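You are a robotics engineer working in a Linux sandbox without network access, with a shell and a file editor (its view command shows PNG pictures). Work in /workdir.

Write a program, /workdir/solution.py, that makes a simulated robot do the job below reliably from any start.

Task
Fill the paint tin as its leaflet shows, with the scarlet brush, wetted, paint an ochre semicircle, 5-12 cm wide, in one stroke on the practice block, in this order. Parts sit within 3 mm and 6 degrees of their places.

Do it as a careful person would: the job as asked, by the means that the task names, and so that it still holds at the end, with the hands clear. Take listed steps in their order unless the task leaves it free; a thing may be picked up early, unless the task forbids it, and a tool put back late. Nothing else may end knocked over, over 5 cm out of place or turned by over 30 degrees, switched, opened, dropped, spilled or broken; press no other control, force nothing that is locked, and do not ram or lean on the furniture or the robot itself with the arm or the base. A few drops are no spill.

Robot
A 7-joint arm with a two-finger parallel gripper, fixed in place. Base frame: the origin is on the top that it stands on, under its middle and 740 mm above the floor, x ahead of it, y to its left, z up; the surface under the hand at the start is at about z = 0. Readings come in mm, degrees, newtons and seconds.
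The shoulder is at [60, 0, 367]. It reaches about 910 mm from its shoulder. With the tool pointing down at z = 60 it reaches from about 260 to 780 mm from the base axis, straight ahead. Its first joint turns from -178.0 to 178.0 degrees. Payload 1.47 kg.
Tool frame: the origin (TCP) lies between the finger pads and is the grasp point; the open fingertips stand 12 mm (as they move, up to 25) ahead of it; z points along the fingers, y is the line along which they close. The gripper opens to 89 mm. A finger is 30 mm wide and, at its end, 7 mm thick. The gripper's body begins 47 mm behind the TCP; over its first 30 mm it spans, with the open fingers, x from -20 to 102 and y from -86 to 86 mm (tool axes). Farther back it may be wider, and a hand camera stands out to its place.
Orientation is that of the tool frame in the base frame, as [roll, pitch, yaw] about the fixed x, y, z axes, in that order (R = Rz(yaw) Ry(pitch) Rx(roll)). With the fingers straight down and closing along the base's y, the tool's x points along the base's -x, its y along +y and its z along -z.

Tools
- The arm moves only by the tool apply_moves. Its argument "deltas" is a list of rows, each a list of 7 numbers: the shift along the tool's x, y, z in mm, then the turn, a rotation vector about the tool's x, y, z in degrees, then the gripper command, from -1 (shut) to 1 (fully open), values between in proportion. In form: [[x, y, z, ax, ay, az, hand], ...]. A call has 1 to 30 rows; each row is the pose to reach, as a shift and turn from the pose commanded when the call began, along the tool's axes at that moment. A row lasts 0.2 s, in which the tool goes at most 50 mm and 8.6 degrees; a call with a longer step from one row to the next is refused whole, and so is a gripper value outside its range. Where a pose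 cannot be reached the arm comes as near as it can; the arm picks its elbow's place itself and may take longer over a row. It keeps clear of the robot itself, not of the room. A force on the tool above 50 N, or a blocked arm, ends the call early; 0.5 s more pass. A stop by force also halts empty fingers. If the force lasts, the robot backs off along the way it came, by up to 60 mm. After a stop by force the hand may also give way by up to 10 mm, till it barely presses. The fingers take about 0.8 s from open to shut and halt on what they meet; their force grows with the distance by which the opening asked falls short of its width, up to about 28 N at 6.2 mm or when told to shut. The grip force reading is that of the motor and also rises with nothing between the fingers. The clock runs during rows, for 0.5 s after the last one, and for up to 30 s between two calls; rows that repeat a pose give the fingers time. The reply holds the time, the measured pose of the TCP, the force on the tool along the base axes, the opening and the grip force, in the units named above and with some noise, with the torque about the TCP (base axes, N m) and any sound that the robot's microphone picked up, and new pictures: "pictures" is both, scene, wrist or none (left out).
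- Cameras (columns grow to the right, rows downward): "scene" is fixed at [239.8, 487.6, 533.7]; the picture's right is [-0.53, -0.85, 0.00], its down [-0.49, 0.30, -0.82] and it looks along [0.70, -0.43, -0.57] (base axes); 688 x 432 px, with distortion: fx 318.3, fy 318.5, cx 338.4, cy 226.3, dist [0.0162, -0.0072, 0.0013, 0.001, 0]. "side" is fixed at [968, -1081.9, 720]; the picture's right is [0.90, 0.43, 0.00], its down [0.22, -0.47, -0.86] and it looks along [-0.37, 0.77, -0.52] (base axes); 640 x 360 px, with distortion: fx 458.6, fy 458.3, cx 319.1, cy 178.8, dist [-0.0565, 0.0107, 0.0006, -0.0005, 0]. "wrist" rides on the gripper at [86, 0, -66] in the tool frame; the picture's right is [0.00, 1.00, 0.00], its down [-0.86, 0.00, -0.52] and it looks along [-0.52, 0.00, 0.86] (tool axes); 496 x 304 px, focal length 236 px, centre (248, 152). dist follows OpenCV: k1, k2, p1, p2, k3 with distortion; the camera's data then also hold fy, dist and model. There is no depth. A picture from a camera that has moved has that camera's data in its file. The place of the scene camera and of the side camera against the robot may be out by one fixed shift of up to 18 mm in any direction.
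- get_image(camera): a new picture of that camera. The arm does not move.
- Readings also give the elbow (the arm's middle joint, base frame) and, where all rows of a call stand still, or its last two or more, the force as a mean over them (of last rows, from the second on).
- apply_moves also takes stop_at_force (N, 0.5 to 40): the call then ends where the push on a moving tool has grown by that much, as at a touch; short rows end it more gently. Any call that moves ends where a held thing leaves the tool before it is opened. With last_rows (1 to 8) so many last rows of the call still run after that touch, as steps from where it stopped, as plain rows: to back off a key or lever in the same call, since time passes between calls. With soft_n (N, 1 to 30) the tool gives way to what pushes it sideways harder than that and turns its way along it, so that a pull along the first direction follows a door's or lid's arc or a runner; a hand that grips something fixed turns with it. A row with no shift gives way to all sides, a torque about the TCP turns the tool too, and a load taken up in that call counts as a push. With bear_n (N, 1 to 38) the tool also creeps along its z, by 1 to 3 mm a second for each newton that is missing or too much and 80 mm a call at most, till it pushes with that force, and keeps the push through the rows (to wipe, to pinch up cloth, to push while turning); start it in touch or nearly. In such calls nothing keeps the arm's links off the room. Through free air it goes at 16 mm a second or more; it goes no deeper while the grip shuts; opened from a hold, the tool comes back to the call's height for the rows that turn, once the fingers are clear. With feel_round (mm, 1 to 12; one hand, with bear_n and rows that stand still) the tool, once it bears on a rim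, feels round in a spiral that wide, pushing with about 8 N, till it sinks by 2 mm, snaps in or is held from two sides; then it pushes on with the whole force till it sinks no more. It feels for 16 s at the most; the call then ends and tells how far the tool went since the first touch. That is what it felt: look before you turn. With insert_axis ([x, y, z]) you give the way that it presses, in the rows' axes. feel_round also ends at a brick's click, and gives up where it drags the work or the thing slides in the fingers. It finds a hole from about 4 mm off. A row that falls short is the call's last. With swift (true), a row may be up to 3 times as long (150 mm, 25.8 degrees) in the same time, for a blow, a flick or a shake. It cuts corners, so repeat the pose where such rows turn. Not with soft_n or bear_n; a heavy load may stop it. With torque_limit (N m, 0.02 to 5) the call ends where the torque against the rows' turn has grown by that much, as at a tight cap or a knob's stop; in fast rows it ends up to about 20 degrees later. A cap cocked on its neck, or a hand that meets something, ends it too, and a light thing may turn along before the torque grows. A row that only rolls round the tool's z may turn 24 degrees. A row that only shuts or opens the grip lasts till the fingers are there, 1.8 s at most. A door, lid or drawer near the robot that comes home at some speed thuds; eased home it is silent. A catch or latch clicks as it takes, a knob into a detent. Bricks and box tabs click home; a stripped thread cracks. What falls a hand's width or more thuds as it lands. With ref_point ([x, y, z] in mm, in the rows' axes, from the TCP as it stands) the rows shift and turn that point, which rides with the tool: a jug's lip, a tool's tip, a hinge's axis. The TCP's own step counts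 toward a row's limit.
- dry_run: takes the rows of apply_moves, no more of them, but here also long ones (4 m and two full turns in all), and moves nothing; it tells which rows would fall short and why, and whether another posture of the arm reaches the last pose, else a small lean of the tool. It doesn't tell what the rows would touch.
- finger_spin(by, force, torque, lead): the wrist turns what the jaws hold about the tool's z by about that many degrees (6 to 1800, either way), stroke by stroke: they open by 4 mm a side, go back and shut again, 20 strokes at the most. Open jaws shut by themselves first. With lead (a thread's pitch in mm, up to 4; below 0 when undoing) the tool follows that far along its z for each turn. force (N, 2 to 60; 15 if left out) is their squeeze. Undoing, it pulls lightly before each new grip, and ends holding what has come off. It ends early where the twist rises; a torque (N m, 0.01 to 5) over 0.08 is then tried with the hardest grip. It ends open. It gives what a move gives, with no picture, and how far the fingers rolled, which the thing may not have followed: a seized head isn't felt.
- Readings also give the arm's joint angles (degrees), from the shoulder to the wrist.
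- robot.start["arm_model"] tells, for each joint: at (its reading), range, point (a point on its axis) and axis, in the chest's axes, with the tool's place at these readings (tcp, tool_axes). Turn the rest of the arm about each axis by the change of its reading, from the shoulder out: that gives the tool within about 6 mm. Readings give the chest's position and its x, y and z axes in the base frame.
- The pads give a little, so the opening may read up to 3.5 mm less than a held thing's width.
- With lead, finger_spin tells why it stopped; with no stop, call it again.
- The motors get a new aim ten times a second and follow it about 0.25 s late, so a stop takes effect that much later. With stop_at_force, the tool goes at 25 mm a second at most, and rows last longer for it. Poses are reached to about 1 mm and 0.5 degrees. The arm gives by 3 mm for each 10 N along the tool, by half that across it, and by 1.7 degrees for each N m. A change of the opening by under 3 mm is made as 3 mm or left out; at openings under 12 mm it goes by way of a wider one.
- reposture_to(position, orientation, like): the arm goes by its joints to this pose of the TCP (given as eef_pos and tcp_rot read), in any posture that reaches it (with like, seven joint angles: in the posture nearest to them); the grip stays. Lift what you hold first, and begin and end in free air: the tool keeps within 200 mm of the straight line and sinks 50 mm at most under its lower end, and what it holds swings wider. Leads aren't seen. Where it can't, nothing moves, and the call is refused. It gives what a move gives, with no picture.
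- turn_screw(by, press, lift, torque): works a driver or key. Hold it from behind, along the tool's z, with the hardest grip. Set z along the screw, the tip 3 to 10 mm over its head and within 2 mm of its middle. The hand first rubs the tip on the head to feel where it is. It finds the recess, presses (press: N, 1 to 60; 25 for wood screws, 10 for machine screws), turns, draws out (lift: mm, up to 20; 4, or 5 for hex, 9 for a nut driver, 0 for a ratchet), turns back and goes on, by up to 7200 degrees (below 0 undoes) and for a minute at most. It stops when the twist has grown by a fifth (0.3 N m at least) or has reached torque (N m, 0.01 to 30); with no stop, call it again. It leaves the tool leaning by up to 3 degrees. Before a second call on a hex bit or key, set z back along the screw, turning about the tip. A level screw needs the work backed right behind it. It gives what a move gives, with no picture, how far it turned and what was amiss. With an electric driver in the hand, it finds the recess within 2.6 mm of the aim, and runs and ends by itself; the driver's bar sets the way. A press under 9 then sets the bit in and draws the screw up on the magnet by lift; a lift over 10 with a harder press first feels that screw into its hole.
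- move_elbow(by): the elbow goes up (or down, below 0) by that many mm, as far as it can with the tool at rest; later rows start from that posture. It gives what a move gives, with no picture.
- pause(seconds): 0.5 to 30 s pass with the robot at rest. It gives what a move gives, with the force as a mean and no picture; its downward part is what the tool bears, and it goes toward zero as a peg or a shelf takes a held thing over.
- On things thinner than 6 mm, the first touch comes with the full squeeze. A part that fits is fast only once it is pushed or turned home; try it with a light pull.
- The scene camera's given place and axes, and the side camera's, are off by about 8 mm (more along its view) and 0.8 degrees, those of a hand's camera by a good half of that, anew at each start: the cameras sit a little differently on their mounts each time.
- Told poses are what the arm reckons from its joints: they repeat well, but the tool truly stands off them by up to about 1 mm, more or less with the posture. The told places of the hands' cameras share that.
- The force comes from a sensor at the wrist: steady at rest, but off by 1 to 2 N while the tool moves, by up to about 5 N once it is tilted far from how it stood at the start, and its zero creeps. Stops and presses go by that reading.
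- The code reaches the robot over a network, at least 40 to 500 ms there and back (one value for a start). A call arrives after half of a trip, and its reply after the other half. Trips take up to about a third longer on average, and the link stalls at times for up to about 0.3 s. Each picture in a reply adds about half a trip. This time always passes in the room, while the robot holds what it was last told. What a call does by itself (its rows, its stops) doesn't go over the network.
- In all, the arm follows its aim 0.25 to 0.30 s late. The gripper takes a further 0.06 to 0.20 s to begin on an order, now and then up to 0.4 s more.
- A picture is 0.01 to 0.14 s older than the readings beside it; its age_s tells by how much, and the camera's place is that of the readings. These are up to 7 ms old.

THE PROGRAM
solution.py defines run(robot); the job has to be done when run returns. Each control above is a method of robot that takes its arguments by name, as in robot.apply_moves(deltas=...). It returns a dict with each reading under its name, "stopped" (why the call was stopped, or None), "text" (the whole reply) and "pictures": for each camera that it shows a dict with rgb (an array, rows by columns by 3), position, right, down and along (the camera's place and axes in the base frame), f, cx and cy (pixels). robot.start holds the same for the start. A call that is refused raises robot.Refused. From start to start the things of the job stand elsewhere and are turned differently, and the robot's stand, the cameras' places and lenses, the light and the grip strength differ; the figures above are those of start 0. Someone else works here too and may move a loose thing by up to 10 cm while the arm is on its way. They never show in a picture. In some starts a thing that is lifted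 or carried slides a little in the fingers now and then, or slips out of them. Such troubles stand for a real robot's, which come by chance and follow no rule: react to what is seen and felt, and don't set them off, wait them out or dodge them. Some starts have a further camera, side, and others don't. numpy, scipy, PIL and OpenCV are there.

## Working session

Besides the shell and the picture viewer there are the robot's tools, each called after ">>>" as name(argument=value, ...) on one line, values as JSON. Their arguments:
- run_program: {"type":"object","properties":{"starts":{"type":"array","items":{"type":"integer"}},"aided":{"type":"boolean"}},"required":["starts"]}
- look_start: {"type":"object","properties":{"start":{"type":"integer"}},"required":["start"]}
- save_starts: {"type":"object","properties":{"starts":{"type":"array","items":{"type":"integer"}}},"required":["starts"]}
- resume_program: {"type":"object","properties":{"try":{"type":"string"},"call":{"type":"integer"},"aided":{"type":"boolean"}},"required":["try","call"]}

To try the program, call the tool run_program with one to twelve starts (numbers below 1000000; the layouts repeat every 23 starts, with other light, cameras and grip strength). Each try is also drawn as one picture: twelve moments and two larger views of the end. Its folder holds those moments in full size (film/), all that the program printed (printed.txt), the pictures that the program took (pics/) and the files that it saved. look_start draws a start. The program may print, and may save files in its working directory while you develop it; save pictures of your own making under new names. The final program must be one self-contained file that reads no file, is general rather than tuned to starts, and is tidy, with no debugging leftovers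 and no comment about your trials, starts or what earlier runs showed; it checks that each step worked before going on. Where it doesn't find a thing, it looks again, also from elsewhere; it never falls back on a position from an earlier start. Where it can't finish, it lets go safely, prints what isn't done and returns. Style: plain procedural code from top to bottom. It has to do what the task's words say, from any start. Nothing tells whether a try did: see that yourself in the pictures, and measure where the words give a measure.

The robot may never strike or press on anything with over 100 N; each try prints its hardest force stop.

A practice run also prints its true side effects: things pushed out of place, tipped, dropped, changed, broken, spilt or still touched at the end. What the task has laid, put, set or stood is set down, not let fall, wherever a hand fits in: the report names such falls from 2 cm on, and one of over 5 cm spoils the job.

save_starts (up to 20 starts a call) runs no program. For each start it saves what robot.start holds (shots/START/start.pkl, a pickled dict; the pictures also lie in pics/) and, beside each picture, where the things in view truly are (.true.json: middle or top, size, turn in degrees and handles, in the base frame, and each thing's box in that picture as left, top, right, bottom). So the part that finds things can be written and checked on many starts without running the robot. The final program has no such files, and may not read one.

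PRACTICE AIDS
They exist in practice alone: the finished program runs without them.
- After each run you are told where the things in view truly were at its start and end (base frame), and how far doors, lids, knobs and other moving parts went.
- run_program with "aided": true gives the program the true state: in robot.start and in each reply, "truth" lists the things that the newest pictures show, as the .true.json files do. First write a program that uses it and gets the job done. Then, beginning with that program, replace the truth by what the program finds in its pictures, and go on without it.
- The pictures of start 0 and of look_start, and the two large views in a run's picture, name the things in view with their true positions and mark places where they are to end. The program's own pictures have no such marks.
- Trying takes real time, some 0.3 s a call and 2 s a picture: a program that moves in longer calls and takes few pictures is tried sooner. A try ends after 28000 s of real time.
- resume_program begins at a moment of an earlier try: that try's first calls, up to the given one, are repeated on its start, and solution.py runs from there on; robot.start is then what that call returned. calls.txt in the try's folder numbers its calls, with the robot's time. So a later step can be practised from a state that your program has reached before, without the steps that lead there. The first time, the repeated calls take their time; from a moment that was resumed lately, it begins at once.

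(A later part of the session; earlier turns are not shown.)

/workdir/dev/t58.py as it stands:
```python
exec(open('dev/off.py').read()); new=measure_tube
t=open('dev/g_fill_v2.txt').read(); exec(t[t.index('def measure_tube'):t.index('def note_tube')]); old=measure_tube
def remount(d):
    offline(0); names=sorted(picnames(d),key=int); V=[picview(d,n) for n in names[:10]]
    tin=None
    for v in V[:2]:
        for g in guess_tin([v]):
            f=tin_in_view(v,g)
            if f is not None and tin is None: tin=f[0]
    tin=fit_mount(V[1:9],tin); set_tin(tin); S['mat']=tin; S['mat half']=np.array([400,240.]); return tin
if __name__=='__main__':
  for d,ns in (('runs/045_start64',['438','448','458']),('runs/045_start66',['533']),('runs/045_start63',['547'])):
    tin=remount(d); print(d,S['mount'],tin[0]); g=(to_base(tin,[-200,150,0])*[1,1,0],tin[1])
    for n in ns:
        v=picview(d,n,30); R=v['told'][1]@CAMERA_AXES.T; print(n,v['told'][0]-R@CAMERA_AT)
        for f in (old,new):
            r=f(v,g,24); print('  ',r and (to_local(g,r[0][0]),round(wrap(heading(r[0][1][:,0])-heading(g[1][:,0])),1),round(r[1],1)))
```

View /workdir/v/c.png

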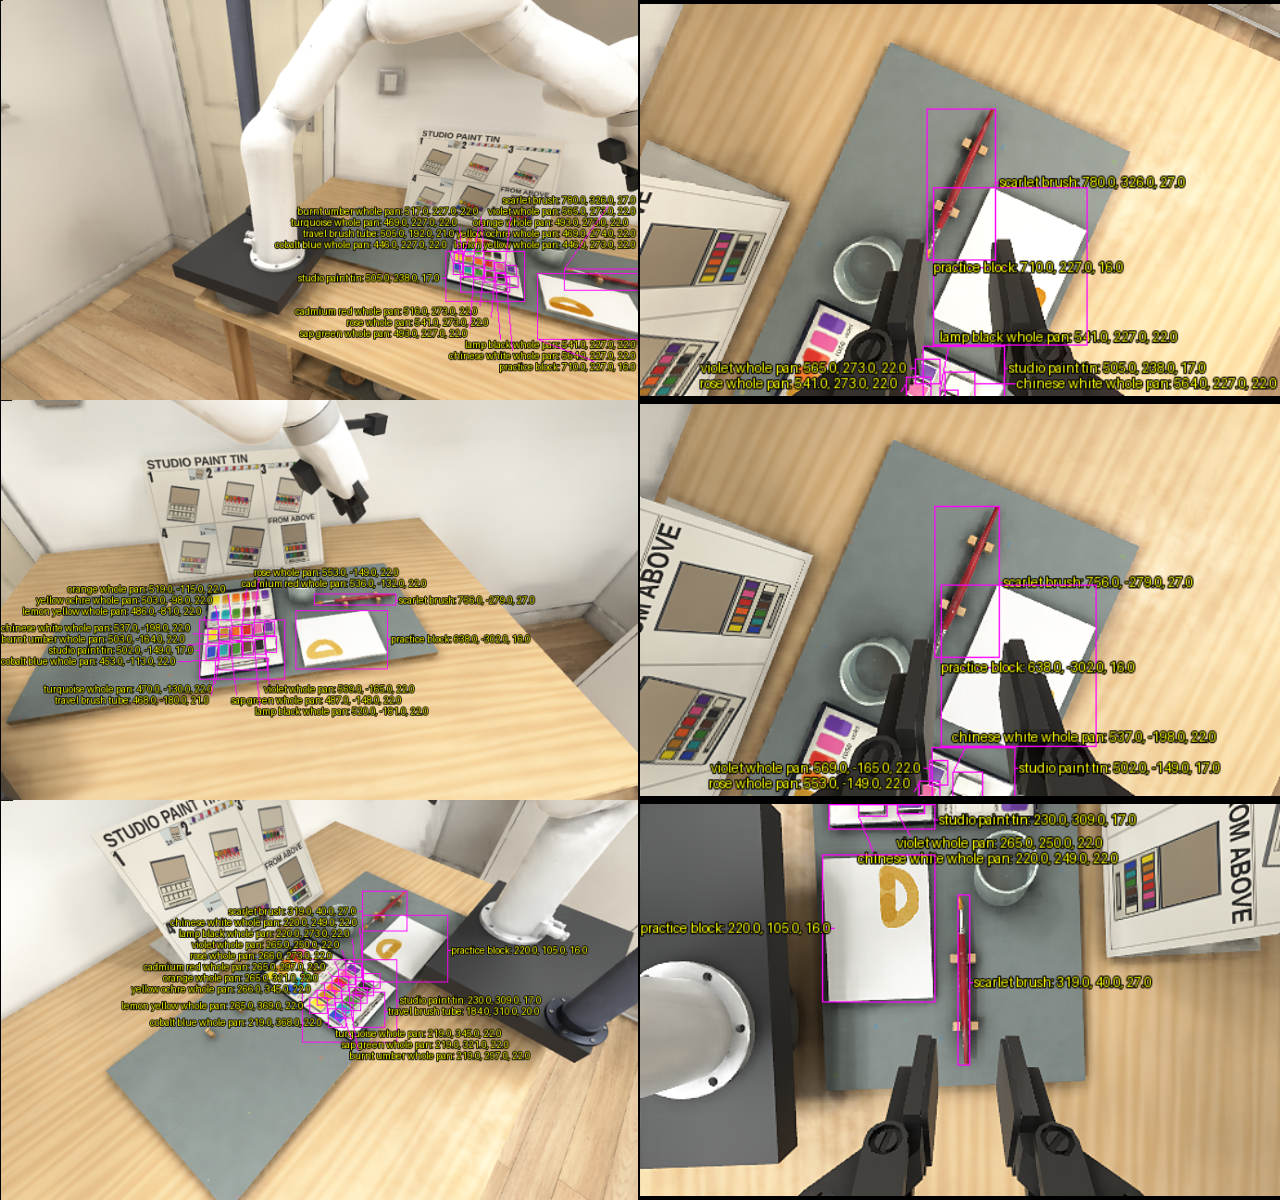

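View /workdir/v/a.png

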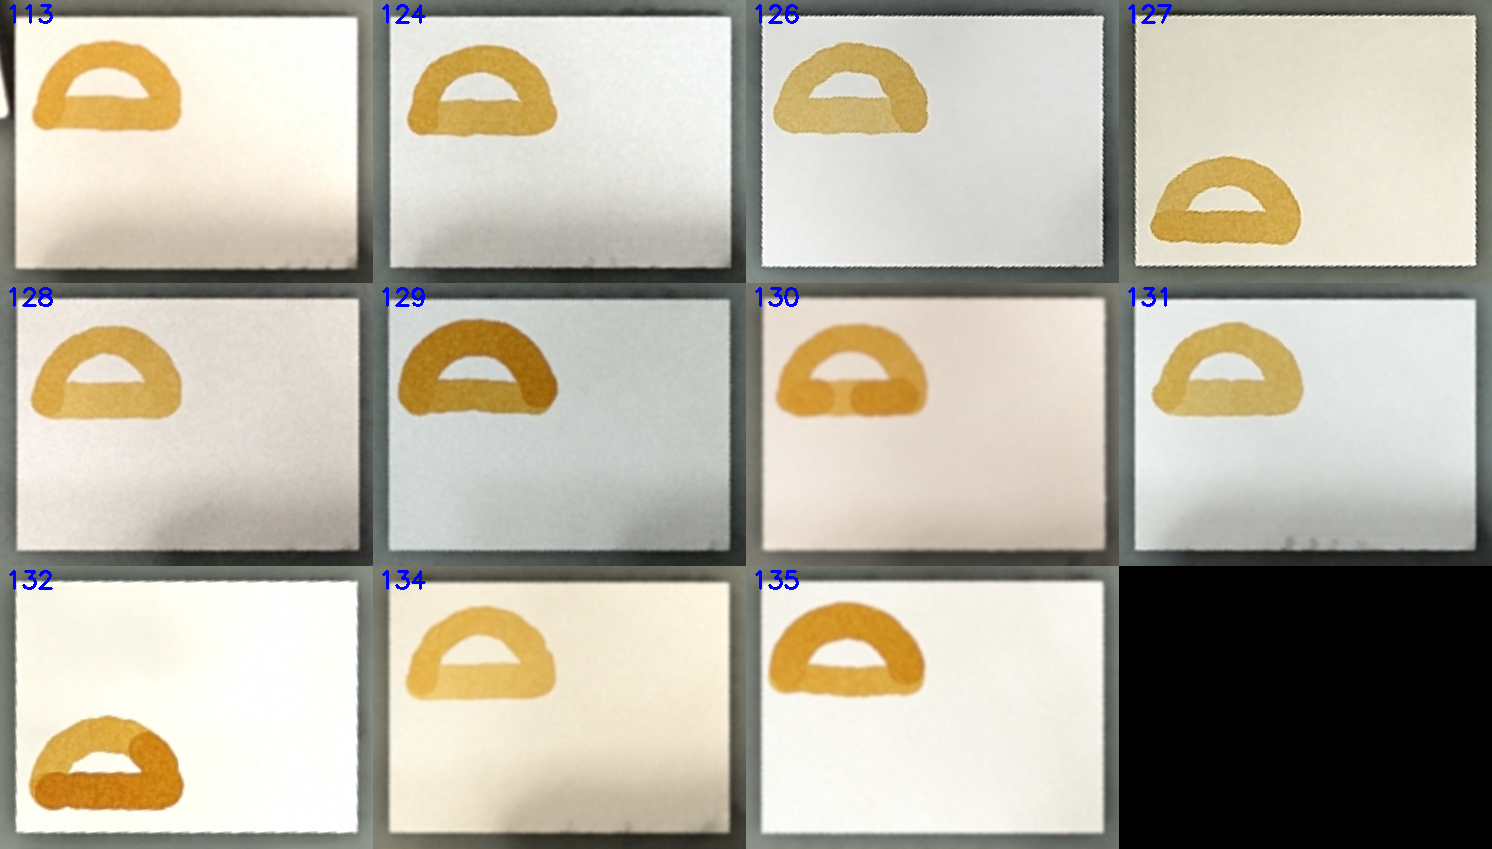

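>>> run_program(starts=[136,137,138,139,140,141,142,143,144,145,146,147])

```text
start 136: the program ran to its end; ended at 1076 s after 567 calls; force stops 0; side effects: none; picture: runs/085_start136/film.png
truly, at the start (base frame, mm): studio paint tin middle [230.0, 310.0, 17.0], turned -90.0 degrees; lemon yellow whole pan middle [249.0, 518.0, 18.0], turned -103.0 degrees; yellow ochre whole pan middle [131.0, 233.0, 12.0], turned -79.0 degrees; orange whole pan middle [340.0, 492.0, 18.0], turned 121.0 degrees; cadmium red whole pan middle [325.0, 565.0, 18.0], turned -176.0 degrees; rose whole pan middle [254.0, 453.0, 18.0], turned 120.0 degrees; violet whole pan middle [162.0, 677.0, 18.0], turned -66.0 degrees; cobalt blue whole pan middle [441.0, 547.0, 18.0], turned -140.0 degrees; turquoise whole pan middle [82.0, 637.0, 6.0], turned 51.0 degrees; sap green whole pan middle [125.0, 350.0, 6.0], turned 108.0 degrees; burnt umber whole pan middle [204.0, 466.0, 18.0], turned 97.0 degrees; lamp black whole pan middle [131.0, 552.0, 6.0], turned 18.0 degrees; chinese white whole pan middle [443.0, 326.0, 18.0], turned -95.0 degrees; travel brush tube middle [380.0, 510.0, 24.0], turned -90.0 degrees; scarlet brush middle [320.0, 35.0, 27.0], turned 90.0 degrees; practice block middle [220.0, 105.0, 16.0], turned -90.0 degrees
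truly, at the end (base frame, mm): studio paint tin middle [230.0, 309.0, 17.0], turned -90.0 degrees; lemon yellow whole pan middle [265.0, 369.0, 22.0], turned -90.0 degrees; yellow ochre whole pan middle [266.0, 345.0, 22.0], turned -89.0 degrees; orange whole pan middle [265.0, 322.0, 22.0], turned -90.0 degrees; cadmium red whole pan middle [265.0, 298.0, 22.0], turned -90.0 degrees; rose whole pan middle [265.0, 274.0, 22.0], turned 90.0 degrees; violet whole pan middle [266.0, 249.0, 22.0], turned -90.0 degrees; cobalt blue whole pan middle [219.0, 369.0, 22.0], turned -90.0 degrees; turquoise whole pan middle [219.0, 345.0, 22.0], turned 90.0 degrees; sap green whole pan middle [219.0, 321.0, 22.0], turned -90.0 degrees; burnt umber whole pan middle [219.0, 297.0, 22.0], turned -90.0 degrees; lamp black whole pan middle [220.0, 273.0, 22.0], turned -90.0 degrees; chinese white whole pan middle [220.0, 250.0, 22.0], turned 90.0 degrees; travel brush tube middle [183.0, 309.0, 20.0], turned -90.0 degrees; scarlet brush middle [320.0, 33.0, 27.0], turned 87.0 degrees; practice block middle [220.0, 105.0, 16.0], turned -90.0 degrees
Trying again: the thing slipped out of the fingers
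Trying again: the arm stopped on its way (the held thing left the tool; the commanded pose is now the measured one)
Trying again: the arm stopped on its way (the held thing left the tool; the commanded pose is now the measured one)
The tin is filled and the semicircle is painted.

start 137: the program ran to its end; ended at 1142 s after 539 calls; force stops 0; side effects: none; picture: runs/085_start137/film.png
truly, at the start (base frame, mm): studio paint tin middle [490.0, 230.0, 17.0], turned 0.0 degrees; lemon yellow whole pan middle [270.0, 128.0, 6.0], turned 171.0 degrees; yellow ochre whole pan middle [269.0, -20.0, 6.0], turned 55.0 degrees; orange whole pan middle [465.0, 479.0, 6.0], turned -96.0 degrees; cadmium red whole pan middle [118.0, 281.0, 18.0], turned 85.0 degrees; rose whole pan middle [423.0, 123.0, 10.0], turned -51.0 degrees; violet whole pan middle [330.0, 237.0, 18.0], turned -93.0 degrees; cobalt blue whole pan middle [208.0, 376.0, 18.0], turned 177.0 degrees; turquoise whole pan middle [165.0, 243.0, 18.0], turned -118.0 degrees; sap green whole pan middle [308.0, 178.0, 18.0], turned 72.0 degrees; burnt umber whole pan middle [197.0, 191.0, 18.0], turned -49.0 degrees; lamp black whole pan middle [173.0, 121.0, 10.0], turned -91.0 degrees; chinese white whole pan middle [280.0, 297.0, 18.0], turned -117.0 degrees; travel brush tube middle [290.0, 381.0, 24.0], turned 0.0 degrees; scarlet brush middle [765.0, 320.0, 27.0], turned 180.0 degrees; practice block middle [695.0, 220.0, 16.0], turned 0.0 degrees
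truly, at the end (base frame, mm): studio paint tin middle [490.0, 230.0, 17.0], turned 0.0 degrees; lemon yellow whole pan middle [431.0, 266.0, 22.0], turned 180.0 degrees; yellow ochre whole pan middle [455.0, 266.0, 22.0], turned 180.0 degrees; orange whole pan middle [478.0, 266.0, 22.0], turned 0.0 degrees; cadmium red whole pan middle [502.0, 266.0, 22.0], turned 0.0 degrees; rose whole pan middle [526.0, 266.0, 22.0], turned -180.0 degrees; violet whole pan middle [549.0, 266.0, 22.0], turned -180.0 degrees; cobalt blue whole pan middle [431.0, 221.0, 22.0], turned 0.0 degrees; turquoise whole pan middle [455.0, 220.0, 22.0], turned 0.0 degrees; sap green whole pan middle [479.0, 220.0, 22.0], turned 180.0 degrees; burnt umber whole pan middle [502.0, 220.0, 22.0], turned -180.0 degrees; lamp black whole pan middle [525.0, 220.0, 22.0], turned 0.0 degrees; chinese white whole pan middle [550.0, 220.0, 22.0], turned 180.0 degrees; travel brush tube middle [490.0, 184.0, 21.0], turned 0.0 degrees; scarlet brush middle [766.0, 319.0, 27.0], turned -178.0 degrees; practice block middle [695.0, 220.0, 16.0], turned 0.0 degrees
Trying again: the arm stopped on its way (the held thing left the tool; the commanded pose is now the measured one)
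Trying again: the fingers did not shut on the thing
The tin is filled and the semicircle is painted.

start 138: the program ran to its end; ended at 1029 s after 477 calls; force stops 0; side effects: none; picture: runs/085_start138/film.png
truly, at the start (base frame, mm): studio paint tin middle [501.0, -149.0, 17.0], turned -45.0 degrees; lemon yellow whole pan middle [238.0, 6.0, 18.0], turned -120.0 degrees; yellow ochre whole pan middle [226.0, 84.0, 18.0], turned 141.0 degrees; orange whole pan middle [423.0, 45.0, 18.0], turned -73.0 degrees; cadmium red whole pan middle [348.0, 174.0, 18.0], turned 84.0 degrees; rose whole pan middle [233.0, -52.0, 6.0], turned 75.0 degrees; violet whole pan middle [253.0, -119.0, 6.0], turned -110.0 degrees; cobalt blue whole pan middle [371.0, 127.0, 18.0], turned -123.0 degrees; turquoise whole pan middle [346.0, -29.0, 18.0], turned -84.0 degrees; sap green whole pan middle [408.0, -73.0, 18.0], turned -130.0 degrees; burnt umber whole pan middle [418.0, -207.0, 6.0], turned 23.0 degrees; lamp black whole pan middle [482.0, -267.0, 6.0], turned -143.0 degrees; chinese white whole pan middle [644.0, 14.0, 18.0], turned 107.0 degrees; travel brush tube middle [468.0, 99.0, 24.0], turned -45.0 degrees; scarlet brush middle [759.0, -281.0, 27.0], turned 135.0 degrees; practice block middle [638.0, -302.0, 16.0], turned -45.0 degrees
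truly, at the end (base frame, mm): studio paint tin middle [501.0, -149.0, 17.0], turned -45.0 degrees; lemon yellow whole pan middle [484.0, -80.0, 22.0], turned -45.0 degrees; yellow ochre whole pan middle [501.0, -98.0, 22.0], turned -45.0 degrees; orange whole pan middle [517.0, -115.0, 22.0], turned -45.0 degrees; cadmium red whole pan middle [534.0, -132.0, 22.0], turned -46.0 degrees; rose whole pan middle [551.0, -149.0, 22.0], turned -45.0 degrees; violet whole pan middle [568.0, -166.0, 22.0], turned -45.0 degrees; cobalt blue whole pan middle [452.0, -114.0, 22.0], turned -46.0 degrees; turquoise whole pan middle [468.0, -130.0, 22.0], turned -45.0 degrees; sap green whole pan middle [484.0, -147.0, 22.0], turned -45.0 degrees; burnt umber whole pan middle [502.0, -164.0, 22.0], turned -45.0 degrees; lamp black whole pan middle [519.0, -181.0, 22.0], turned -45.0 degrees; chinese white whole pan middle [535.0, -198.0, 22.0], turned -45.0 degrees; travel brush tube middle [468.0, -180.0, 20.0], turned -45.0 degrees; scarlet brush middle [757.0, -281.0, 27.0], turned 133.0 degrees; practice block middle [638.0, -302.0, 16.0], turned -45.0 degrees
Trying again: it did not go into its place
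The tin is filled and the semicircle is painted.

start 139: the program ran to its end; ended at 1035 s after 525 calls; force stops 0; side effects: none; picture: runs/085_start139/film.png
truly, at the start (base frame, mm): studio paint tin middle [490.0, 230.0, 17.0], turned 0.0 degrees; lemon yellow whole pan middle [285.0, 69.0, 6.0], turned 3.0 degrees; yellow ochre whole pan middle [175.0, 28.0, 6.0], turned -94.0 degrees; orange whole pan middle [516.0, 447.0, 18.0], turned -37.0 degrees; cadmium red whole pan middle [254.0, 426.0, 18.0], turned -70.0 degrees; rose whole pan middle [158.0, 193.0, 18.0], turned 166.0 degrees; violet whole pan middle [276.0, 250.0, 18.0], turned -150.0 degrees; cobalt blue whole pan middle [190.0, 420.0, 18.0], turned -53.0 degrees; turquoise whole pan middle [224.0, 256.0, 18.0], turned 140.0 degrees; sap green whole pan middle [363.0, 257.0, 18.0], turned 170.0 degrees; burnt umber whole pan middle [191.0, 138.0, 14.0], turned 6.0 degrees; lamp black whole pan middle [509.0, 129.0, 12.0], turned -28.0 degrees; chinese white whole pan middle [373.0, 408.0, 18.0], turned 90.0 degrees; travel brush tube middle [290.0, 380.0, 24.0], turned 0.0 degrees; scarlet brush middle [765.0, 320.0, 27.0], turned 180.0 degrees; practice block middle [695.0, 220.0, 16.0], turned 0.0 degrees
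truly, at the end (base frame, mm): studio paint tin middle [490.0, 230.0, 17.0], turned 0.0 degrees; lemon yellow whole pan middle [431.0, 266.0, 22.0], turned 180.0 degrees; yellow ochre whole pan middle [455.0, 266.0, 22.0], turned 180.0 degrees; orange whole pan middle [479.0, 265.0, 22.0], turned 180.0 degrees; cadmium red whole pan middle [502.0, 266.0, 22.0], turned 180.0 degrees; rose whole pan middle [526.0, 265.0, 22.0], turned -180.0 degrees; violet whole pan middle [549.0, 266.0, 22.0], turned 180.0 degrees; cobalt blue whole pan middle [431.0, 220.0, 22.0], turned -1.0 degrees; turquoise whole pan middle [455.0, 220.0, 22.0], turned -179.0 degrees; sap green whole pan middle [479.0, 220.0, 22.0], turned -180.0 degrees; burnt umber whole pan middle [503.0, 219.0, 22.0], turned 179.0 degrees; lamp black whole pan middle [526.0, 219.0, 22.0], turned 0.0 degrees; chinese white whole pan middle [549.0, 219.0, 22.0], turned 0.0 degrees; travel brush tube middle [491.0, 184.0, 20.0], turned 0.0 degrees; scarlet brush middle [768.0, 318.0, 27.0], turned -96.0 degrees; practice block middle [695.0, 220.0, 16.0], turned 0.0 degrees
Trying again: the fingers did not shut on the thing
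Trying again: the fingers met something on the way down
Trying again: the fingers met something on the way down
Trying again: the pan did not show as it was
The tin is filled and the semicircle is painted.

start 140: the program ran to its end; ended at 1159 s after 561 calls; force stops 0; side effects: none; picture: runs/085_start140/film.png
truly, at the start (base frame, mm): studio paint tin middle [490.0, 230.0, 17.0], turned 0.0 degrees; lemon yellow whole pan middle [389.0, 127.0, 6.0], turned 126.0 degrees; yellow ochre whole pan middle [165.0, 206.0, 18.0], turned 116.0 degrees; orange whole pan middle [450.0, 475.0, 13.0], turned -22.0 degrees; cadmium red whole pan middle [193.0, 417.0, 18.0], turned 153.0 degrees; rose whole pan middle [169.0, 153.0, 18.0], turned -171.0 degrees; violet whole pan middle [568.0, 135.0, 13.0], turned 155.0 degrees; cobalt blue whole pan middle [245.0, 424.0, 18.0], turned -46.0 degrees; turquoise whole pan middle [119.0, 257.0, 18.0], turned -43.0 degrees; sap green whole pan middle [236.0, 217.0, 18.0], turned 142.0 degrees; burnt umber whole pan middle [297.0, 122.0, 10.0], turned 122.0 degrees; lamp black whole pan middle [235.0, 134.0, 13.0], turned 141.0 degrees; chinese white whole pan middle [367.0, 345.0, 18.0], turned -120.0 degrees; travel brush tube middle [290.0, 380.0, 24.0], turned 0.0 degrees; scarlet brush middle [765.0, 320.0, 27.0], turned 180.0 degrees; practice block middle [695.0, 220.0, 16.0], turned 0.0 degrees
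truly, at the end (base frame, mm): studio paint tin middle [490.0, 230.0, 17.0], turned 0.0 degrees; lemon yellow whole pan middle [430.0, 266.0, 22.0], turned 179.0 degrees; yellow ochre whole pan middle [455.0, 266.0, 22.0], turned 0.0 degrees; orange whole pan middle [478.0, 266.0, 22.0], turned 180.0 degrees; cadmium red whole pan middle [502.0, 265.0, 22.0], turned 0.0 degrees; rose whole pan middle [526.0, 266.0, 22.0], turned 180.0 degrees; violet whole pan middle [549.0, 265.0, 22.0], turned -180.0 degrees; cobalt blue whole pan middle [430.0, 219.0, 22.0], turned 180.0 degrees; turquoise whole pan middle [454.0, 219.0, 22.0], turned 180.0 degrees; sap green whole pan middle [478.0, 219.0, 22.0], turned 180.0 degrees; burnt umber whole pan middle [503.0, 220.0, 22.0], turned 0.0 degrees; lamp black whole pan middle [526.0, 220.0, 22.0], turned 0.0 degrees; chinese white whole pan middle [550.0, 220.0, 22.0], turned 180.0 degrees; travel brush tube middle [490.0, 183.0, 20.0], turned 0.0 degrees; scarlet brush middle [768.0, 318.0, 27.0], turned -180.0 degrees; practice block middle [695.0, 220.0, 16.0], turned 0.0 degrees
Trying again: the fingers met something on the way down
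Trying again: the arm stopped on its way (the held thing left the tool; the commanded pose is now the measured one)
The tin is filled and the semicircle is painted.

start 141: the program ran to its end; ended at 984 s after 474 calls; force stops 0; side effects: none; picture: runs/085_start141/film.png
truly, at the start (base frame, mm): studio paint tin middle [230.0, 360.0, 17.0], turned -90.0 degrees; lemon yellow whole pan middle [247.0, 553.0, 18.0], turned 79.0 degrees; yellow ochre whole pan middle [129.0, 636.0, 11.0], turned 50.0 degrees; orange whole pan middle [454.0, 579.0, 18.0], turned 126.0 degrees; cadmium red whole pan middle [281.0, 724.0, 18.0], turned -98.0 degrees; rose whole pan middle [63.0, 560.0, 6.0], turned 177.0 degrees; violet whole pan middle [200.0, 514.0, 18.0], turned 165.0 degrees; cobalt blue whole pan middle [331.0, 706.0, 18.0], turned 2.0 degrees; turquoise whole pan middle [222.0, 743.0, 18.0], turned -116.0 degrees; sap green whole pan middle [150.0, 493.0, 18.0], turned -147.0 degrees; burnt umber whole pan middle [200.0, 678.0, 18.0], turned 47.0 degrees; lamp black whole pan middle [127.0, 692.0, 6.0], turned 170.0 degrees; chinese white whole pan middle [469.0, 382.0, 16.0], turned -119.0 degrees; travel brush tube middle [380.0, 560.0, 24.0], turned -90.0 degrees; scarlet brush middle [320.0, 85.0, 27.0], turned 90.0 degrees; practice block middle [220.0, 155.0, 16.0], turned -90.0 degrees
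truly, at the end (base frame, mm): studio paint tin middle [230.0, 360.0, 17.0], turned -90.0 degrees; lemon yellow whole pan middle [267.0, 420.0, 22.0], turned 90.0 degrees; yellow ochre whole pan middle [266.0, 396.0, 22.0], turned -90.0 degrees; orange whole pan middle [267.0, 372.0, 22.0], turned 91.0 degrees; cadmium red whole pan middle [267.0, 348.0, 22.0], turned 90.0 degrees; rose whole pan middle [267.0, 325.0, 22.0], turned 90.0 degrees; violet whole pan middle [267.0, 300.0, 22.0], turned 90.0 degrees; cobalt blue whole pan middle [221.0, 420.0, 22.0], turned -90.0 degrees; turquoise whole pan middle [221.0, 396.0, 22.0], turned -89.0 degrees; sap green whole pan middle [221.0, 372.0, 22.0], turned -90.0 degrees; burnt umber whole pan middle [221.0, 348.0, 22.0], turned -90.0 degrees; lamp black whole pan middle [221.0, 324.0, 22.0], turned -90.0 degrees; chinese white whole pan middle [221.0, 301.0, 22.0], turned 90.0 degrees; travel brush tube middle [184.0, 359.0, 20.0], turned -90.0 degrees; scarlet brush middle [320.0, 83.0, 27.0], turned 89.0 degrees; practice block middle [220.0, 155.0, 16.0], turned -90.0 degrees
The tin is filled and the semicircle is painted.

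start 142: the program ran to its end; ended at 1019 s after 520 calls; force stops 0; side effects: none; picture: runs/085_start142/film.png
truly, at the start (base frame, mm): studio paint tin middle [227.0, 415.0, 17.0], turned -91.0 degrees; lemon yellow whole pan middle [150.0, 785.0, 18.0], turned 30.0 degrees; yellow ochre whole pan middle [212.0, 551.0, 18.0], turned 108.0 degrees; orange whole pan middle [431.0, 302.0, 18.0], turned -9.0 degrees; cadmium red whole pan middle [276.0, 562.0, 18.0], turned 91.0 degrees; rose whole pan middle [147.0, 558.0, 18.0], turned 40.0 degrees; violet whole pan middle [253.0, 784.0, 18.0], turned -153.0 degrees; cobalt blue whole pan middle [416.0, 664.0, 18.0], turned 107.0 degrees; turquoise whole pan middle [130.0, 707.0, 10.0], turned 166.0 degrees; sap green whole pan middle [244.0, 687.0, 18.0], turned 178.0 degrees; burnt umber whole pan middle [224.0, 600.0, 18.0], turned -64.0 degrees; lamp black whole pan middle [131.0, 502.0, 12.0], turned -51.0 degrees; chinese white whole pan middle [447.0, 559.0, 18.0], turned -12.0 degrees; travel brush tube middle [380.0, 613.0, 24.0], turned -91.0 degrees; scarlet brush middle [313.0, 139.0, 27.0], turned 89.0 degrees; practice block middle [214.0, 210.0, 16.0], turned -91.0 degrees
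truly, at the end (base frame, mm): studio paint tin middle [226.0, 414.0, 17.0], turned -91.0 degrees; lemon yellow whole pan middle [264.0, 473.0, 22.0], turned 89.0 degrees; yellow ochre whole pan middle [263.0, 449.0, 22.0], turned 89.0 degrees; orange whole pan middle [262.0, 425.0, 22.0], turned 89.0 degrees; cadmium red whole pan middle [262.0, 401.0, 22.0], turned -91.0 degrees; rose whole pan middle [261.0, 378.0, 22.0], turned 89.0 degrees; violet whole pan middle [261.0, 353.0, 22.0], turned -91.0 degrees; cobalt blue whole pan middle [217.0, 473.0, 22.0], turned 89.0 degrees; turquoise whole pan middle [216.0, 450.0, 22.0], turned 89.0 degrees; sap green whole pan middle [216.0, 426.0, 22.0], turned -91.0 degrees; burnt umber whole pan middle [216.0, 403.0, 22.0], turned 89.0 degrees; lamp black whole pan middle [215.0, 379.0, 22.0], turned -91.0 degrees; chinese white whole pan middle [215.0, 355.0, 22.0], turned 89.0 degrees; travel brush tube middle [180.0, 414.0, 20.0], turned -91.0 degrees; scarlet brush middle [312.0, 137.0, 27.0], turned 89.0 degrees; practice block middle [214.0, 210.0, 16.0], turned -91.0 degrees
Trying again: the arm stopped on its way (the held thing left the tool; the commanded pose is now the measured one)
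The tin is filled and the semicircle is painted.

start 143: the program ran to its end; ended at 990 s after 530 calls; force stops 0; side effects: none; picture: runs/085_start143/film.png
truly, at the start (base frame, mm): studio paint tin middle [230.0, 360.0, 17.0], turned -90.0 degrees; lemon yellow whole pan middle [251.0, 739.0, 18.0], turned 38.0 degrees; yellow ochre whole pan middle [154.0, 731.0, 18.0], turned 0.0 degrees; orange whole pan middle [469.0, 553.0, 16.0], turned -110.0 degrees; cadmium red whole pan middle [377.0, 730.0, 18.0], turned -1.0 degrees; rose whole pan middle [242.0, 632.0, 18.0], turned -14.0 degrees; violet whole pan middle [259.0, 516.0, 18.0], turned -14.0 degrees; cobalt blue whole pan middle [330.0, 724.0, 18.0], turned 67.0 degrees; turquoise whole pan middle [131.0, 684.0, 6.0], turned 175.0 degrees; sap green whole pan middle [129.0, 611.0, 12.0], turned 66.0 degrees; burnt umber whole pan middle [104.0, 542.0, 6.0], turned -125.0 degrees; lamp black whole pan middle [135.0, 415.0, 13.0], turned -83.0 degrees; chinese white whole pan middle [405.0, 475.0, 18.0], turned -86.0 degrees; travel brush tube middle [380.0, 560.0, 24.0], turned -90.0 degrees; scarlet brush middle [320.0, 85.0, 27.0], turned 90.0 degrees; practice block middle [220.0, 155.0, 16.0], turned -90.0 degrees
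truly, at the end (base frame, mm): studio paint tin middle [230.0, 360.0, 17.0], turned -90.0 degrees; lemon yellow whole pan middle [266.0, 419.0, 22.0], turned -90.0 degrees; yellow ochre whole pan middle [266.0, 396.0, 22.0], turned -90.0 degrees; orange whole pan middle [266.0, 372.0, 22.0], turned -90.0 degrees; cadmium red whole pan middle [266.0, 348.0, 22.0], turned -90.0 degrees; rose whole pan middle [267.0, 324.0, 22.0], turned -90.0 degrees; violet whole pan middle [267.0, 301.0, 22.0], turned -90.0 degrees; cobalt blue whole pan middle [220.0, 419.0, 22.0], turned 90.0 degrees; turquoise whole pan middle [221.0, 395.0, 22.0], turned 90.0 degrees; sap green whole pan middle [221.0, 372.0, 22.0], turned 90.0 degrees; burnt umber whole pan middle [220.0, 349.0, 22.0], turned 90.0 degrees; lamp black whole pan middle [220.0, 325.0, 22.0], turned -90.0 degrees; chinese white whole pan middle [220.0, 301.0, 22.0], turned -90.0 degrees; travel brush tube middle [184.0, 360.0, 20.0], turned -90.0 degrees; scarlet brush middle [321.0, 85.0, 27.0], turned 92.0 degrees; practice block middle [220.0, 155.0, 16.0], turned -90.0 degrees
The tin is filled and the semicircle is painted.

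start 144: the program ran to its end; ended at 920 s after 448 calls; force stops 0; side effects: none; picture: runs/085_start144/film.png
truly, at the start (base frame, mm): studio paint tin middle [429.0, 81.0, 17.0], turned -134.0 degrees; lemon yellow whole pan middle [584.0, 229.0, 18.0], turned 117.0 degrees; yellow ochre whole pan middle [404.0, 208.0, 10.0], turned -54.0 degrees; orange whole pan middle [667.0, 13.0, 18.0], turned -162.0 degrees; cadmium red whole pan middle [766.0, 237.0, 18.0], turned 23.0 degrees; rose whole pan middle [565.0, 276.0, 18.0], turned 74.0 degrees; violet whole pan middle [391.0, 416.0, 6.0], turned -81.0 degrees; cobalt blue whole pan middle [762.0, 127.0, 18.0], turned 119.0 degrees; turquoise whole pan middle [460.0, 274.0, 6.0], turned -47.0 degrees; sap green whole pan middle [522.0, 191.0, 18.0], turned -131.0 degrees; burnt umber whole pan middle [642.0, 351.0, 18.0], turned 94.0 degrees; lamp black whole pan middle [585.0, 323.0, 18.0], turned 103.0 degrees; chinese white whole pan middle [645.0, 138.0, 18.0], turned 146.0 degrees; travel brush tube middle [677.0, 120.0, 24.0], turned -134.0 degrees; scarlet brush middle [303.0, -179.0, 27.0], turned 46.0 degrees; practice block middle [280.0, -59.0, 16.0], turned -134.0 degrees
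truly, at the end (base frame, mm): studio paint tin middle [429.0, 81.0, 17.0], turned -134.0 degrees; lemon yellow whole pan middle [497.0, 99.0, 22.0], turned 45.0 degrees; yellow ochre whole pan middle [480.0, 81.0, 22.0], turned -134.0 degrees; orange whole pan middle [463.0, 64.0, 22.0], turned -134.0 degrees; cadmium red whole pan middle [447.0, 47.0, 22.0], turned -134.0 degrees; rose whole pan middle [430.0, 31.0, 22.0], turned 46.0 degrees; violet whole pan middle [414.0, 12.0, 22.0], turned -134.0 degrees; cobalt blue whole pan middle [464.0, 131.0, 22.0], turned 46.0 degrees; turquoise whole pan middle [447.0, 113.0, 22.0], turned -134.0 degrees; sap green whole pan middle [431.0, 97.0, 22.0], turned -134.0 degrees; burnt umber whole pan middle [414.0, 79.0, 22.0], turned -134.0 degrees; lamp black whole pan middle [397.0, 62.0, 22.0], turned 46.0 degrees; chinese white whole pan middle [381.0, 45.0, 22.0], turned 46.0 degrees; travel brush tube middle [396.0, 113.0, 21.0], turned -134.0 degrees; scarlet brush middle [302.0, -181.0, 27.0], turned 46.0 degrees; practice block middle [280.0, -59.0, 16.0], turned -134.0 degrees
Trying again: the arm stopped on its way (the held thing left the tool; the commanded pose is now the measured one)
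The tin is filled and the semicircle is painted.

start 145: the program ran to its end; ended at 942 s after 500 calls; force stops 0; side effects: none; picture: runs/085_start145/film.png
truly, at the start (base frame, mm): studio paint tin middle [490.0, 230.0, 17.0], turned 0.0 degrees; lemon yellow whole pan middle [270.0, 94.0, 6.0], turned 146.0 degrees; yellow ochre whole pan middle [231.0, 245.0, 18.0], turned -6.0 degrees; orange whole pan middle [550.0, 456.0, 18.0], turned 172.0 degrees; cadmium red whole pan middle [99.0, 302.0, 18.0], turned -133.0 degrees; rose whole pan middle [130.0, 235.0, 18.0], turned -179.0 degrees; violet whole pan middle [328.0, 232.0, 18.0], turned -49.0 degrees; cobalt blue whole pan middle [124.0, 383.0, 18.0], turned 116.0 degrees; turquoise whole pan middle [208.0, 159.0, 18.0], turned -116.0 degrees; sap green whole pan middle [394.0, 128.0, 6.0], turned -166.0 degrees; burnt umber whole pan middle [181.0, 6.0, 6.0], turned 122.0 degrees; lamp black whole pan middle [346.0, 129.0, 6.0], turned -112.0 degrees; chinese white whole pan middle [278.0, 474.0, 13.0], turned 1.0 degrees; travel brush tube middle [290.0, 380.0, 24.0], turned 0.0 degrees; scarlet brush middle [765.0, 320.0, 27.0], turned 180.0 degrees; practice block middle [695.0, 220.0, 16.0], turned 0.0 degrees
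truly, at the end (base frame, mm): studio paint tin middle [490.0, 230.0, 17.0], turned 0.0 degrees; lemon yellow whole pan middle [431.0, 266.0, 22.0], turned -1.0 degrees; yellow ochre whole pan middle [455.0, 266.0, 22.0], turned 0.0 degrees; orange whole pan middle [478.0, 266.0, 22.0], turned -180.0 degrees; cadmium red whole pan middle [502.0, 266.0, 22.0], turned -1.0 degrees; rose whole pan middle [526.0, 266.0, 22.0], turned -179.0 degrees; violet whole pan middle [550.0, 266.0, 22.0], turned 0.0 degrees; cobalt blue whole pan middle [431.0, 220.0, 22.0], turned -180.0 degrees; turquoise whole pan middle [454.0, 220.0, 22.0], turned 0.0 degrees; sap green whole pan middle [478.0, 220.0, 22.0], turned 0.0 degrees; burnt umber whole pan middle [502.0, 220.0, 22.0], turned 180.0 degrees; lamp black whole pan middle [526.0, 219.0, 22.0], turned -180.0 degrees; chinese white whole pan middle [550.0, 220.0, 22.0], turned -180.0 degrees; travel brush tube middle [490.0, 184.0, 20.0], turned 0.0 degrees; scarlet brush middle [768.0, 319.0, 27.0], turned 180.0 degrees; practice block middle [695.0, 220.0, 16.0], turned 0.0 degrees
The tin is filled and the semicircle is painted.

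start 146: the program ran to its end; ended at 1142 s after 632 calls; force stops 0; side effects: none; picture: runs/085_start146/film.png
truly, at the start (base frame, mm): studio paint tin middle [423.0, 85.0, 17.0], turned -136.0 degrees; lemon yellow whole pan middle [437.0, 427.0, 6.0], turned 162.0 degrees; yellow ochre whole pan middle [674.0, 398.0, 18.0], turned 101.0 degrees; orange whole pan middle [648.0, 163.0, 18.0], turned 66.0 degrees; cadmium red whole pan middle [753.0, 227.0, 18.0], turned 7.0 degrees; rose whole pan middle [427.0, 368.0, 6.0], turned 51.0 degrees; violet whole pan middle [225.0, 142.0, 6.0], turned 143.0 degrees; cobalt blue whole pan middle [677.0, 250.0, 18.0], turned 151.0 degrees; turquoise whole pan middle [643.0, 350.0, 18.0], turned -146.0 degrees; sap green whole pan middle [414.0, 218.0, 6.0], turned 54.0 degrees; burnt umber whole pan middle [494.0, 468.0, 6.0], turned -148.0 degrees; lamp black whole pan middle [712.0, 347.0, 18.0], turned -98.0 degrees; chinese white whole pan middle [515.0, -120.0, 18.0], turned 88.0 degrees; travel brush tube middle [671.0, 116.0, 24.0], turned -136.0 degrees; scarlet brush middle [288.0, -171.0, 27.0], turned 44.0 degrees; practice block middle [269.0, -51.0, 16.0], turned -136.0 degrees
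truly, at the end (base frame, mm): studio paint tin middle [421.0, 84.0, 17.0], turned -135.0 degrees; lemon yellow whole pan middle [489.0, 99.0, 22.0], turned 45.0 degrees; yellow ochre whole pan middle [472.0, 83.0, 22.0], turned -136.0 degrees; orange whole pan middle [455.0, 66.0, 22.0], turned 44.0 degrees; cadmium red whole pan middle [437.0, 49.0, 22.0], turned -136.0 degrees; rose whole pan middle [420.0, 33.0, 22.0], turned -136.0 degrees; violet whole pan middle [403.0, 16.0, 22.0], turned 45.0 degrees; cobalt blue whole pan middle [456.0, 133.0, 22.0], turned -135.0 degrees; turquoise whole pan middle [439.0, 116.0, 22.0], turned -135.0 degrees; sap green whole pan middle [422.0, 100.0, 22.0], turned 44.0 degrees; burnt umber whole pan middle [405.0, 82.0, 22.0], turned 45.0 degrees; lamp black whole pan middle [388.0, 65.0, 22.0], turned 44.0 degrees; chinese white whole pan middle [371.0, 49.0, 22.0], turned 44.0 degrees; travel brush tube middle [390.0, 117.0, 20.0], turned -136.0 degrees; scarlet brush middle [287.0, -172.0, 27.0], turned 44.0 degrees; practice block middle [269.0, -51.0, 16.0], turned -136.0 degrees
Trying again: the arm stopped on its way (the held thing left the tool; the commanded pose is now the measured one)
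Trying again: it did not go into its place
Trying again: the arm stopped on its way (the held thing left the tool; the commanded pose is now the measured one)
Trying again: the arm stopped on its way (the held thing left the tool; the commanded pose is now the measured one)
The tin is filled and the semicircle is painted.

start 147: the program ran to its end; ended at 835 s after 448 calls; force stops 0; side effects: none; picture: runs/085_start147/film.png
truly, at the start (base frame, mm): studio paint tin middle [230.0, 310.0, 17.0], turned -90.0 degrees; lemon yellow whole pan middle [154.0, 492.0, 18.0], turned -86.0 degrees; yellow ochre whole pan middle [205.0, 689.0, 18.0], turned -49.0 degrees; orange whole pan middle [452.0, 306.0, 18.0], turned -17.0 degrees; cadmium red whole pan middle [343.0, 601.0, 18.0], turned -24.0 degrees; rose whole pan middle [131.0, 641.0, 12.0], turned -126.0 degrees; violet whole pan middle [251.0, 442.0, 18.0], turned -94.0 degrees; cobalt blue whole pan middle [301.0, 680.0, 18.0], turned -172.0 degrees; turquoise whole pan middle [86.0, 504.0, 6.0], turned -45.0 degrees; sap green whole pan middle [219.0, 524.0, 18.0], turned -82.0 degrees; burnt umber whole pan middle [256.0, 672.0, 18.0], turned 4.0 degrees; lamp black whole pan middle [245.0, 608.0, 18.0], turned -112.0 degrees; chinese white whole pan middle [429.0, 519.0, 18.0], turned -16.0 degrees; travel brush tube middle [380.0, 510.0, 24.0], turned -90.0 degrees; scarlet brush middle [320.0, 35.0, 27.0], turned 90.0 degrees; practice block middle [220.0, 105.0, 16.0], turned -90.0 degrees
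truly, at the end (base frame, mm): studio paint tin middle [230.0, 310.0, 17.0], turned -90.0 degrees; lemon yellow whole pan middle [265.0, 369.0, 22.0], turned -90.0 degrees; yellow ochre whole pan middle [265.0, 345.0, 22.0], turned -90.0 degrees; orange whole pan middle [266.0, 322.0, 22.0], turned -90.0 degrees; cadmium red whole pan middle [266.0, 299.0, 22.0], turned 90.0 degrees; rose whole pan middle [266.0, 275.0, 22.0], turned 90.0 degrees; violet whole pan middle [265.0, 250.0, 22.0], turned 91.0 degrees; cobalt blue whole pan middle [220.0, 370.0, 22.0], turned 90.0 degrees; turquoise whole pan middle [219.0, 346.0, 22.0], turned -90.0 degrees; sap green whole pan middle [219.0, 322.0, 22.0], turned -90.0 degrees; burnt umber whole pan middle [219.0, 299.0, 22.0], turned 90.0 degrees; lamp black whole pan middle [219.0, 274.0, 22.0], turned 90.0 degrees; chinese white whole pan middle [220.0, 250.0, 22.0], turned -90.0 degrees; travel brush tube middle [183.0, 310.0, 21.0], turned -90.0 degrees; scarlet brush middle [319.0, 34.0, 27.0], turned 89.0 degrees; practice block middle [220.0, 105.0, 16.0], turned -90.0 degrees
The tin is filled and the semicircle is painted.
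```

```bash
cd /workdir && cmp solution.py dev/sol_v8.py && echo "solution = v8"; python3 dev/review.py 085; python3 - <<'E'
import cv2, numpy as np
ims=[]
for i in range(136,148):
    im=cv2.resize(cv2.imread(f'/workdir/runs/085_start{i}/film.png')[600:,640:],(400,250),interpolation=cv2.INTER_AREA); cv2.putText(im,str(i),(5,245),0,0.7,(255,0,0),2); ims.append(im)
cv2.imwrite('/workdir/v/c.png',np.vstack([np.hstack(ims[k:k+4]) for k in (0,4,8)]))
E
```

```text
solution = v8
136 figures (w x h mm): [(74.5, 45.5)] rgb [201. 156.  66.]
137 figures (w x h mm): [(77.0, 47.0)] rgb [173. 110.  24.]
138 figures (w x h mm): [(75.0, 46.5)] rgb [195. 171. 100.]
139 figures (w x h mm): [(77.0, 47.5)] rgb [181. 126.  40.]
140 figures (w x h mm): [(75.0, 43.5)] rgb [215. 175.  81.]
141 figures (w x h mm): [(76.0, 46.5)] rgb [230. 169.  65.]
142 figures (w x h mm): [(79.5, 47.5)] rgb [194. 135.  35.]
143 figures (w x h mm): [(75.0, 47.0)] rgb [220. 184.  97.]
144 figures (w x h mm): [(77.5, 46.5)] rgb [204. 168.  81.]
145 figures (w x h mm): [(73.0, 45.5)] rgb [230. 196. 120.]
146 figures (w x h mm): [(76.5, 48.0)] rgb [223. 170.  81.]
147 figures (w x h mm): [(76.0, 45.0)] rgb [211. 178. 108.]
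```

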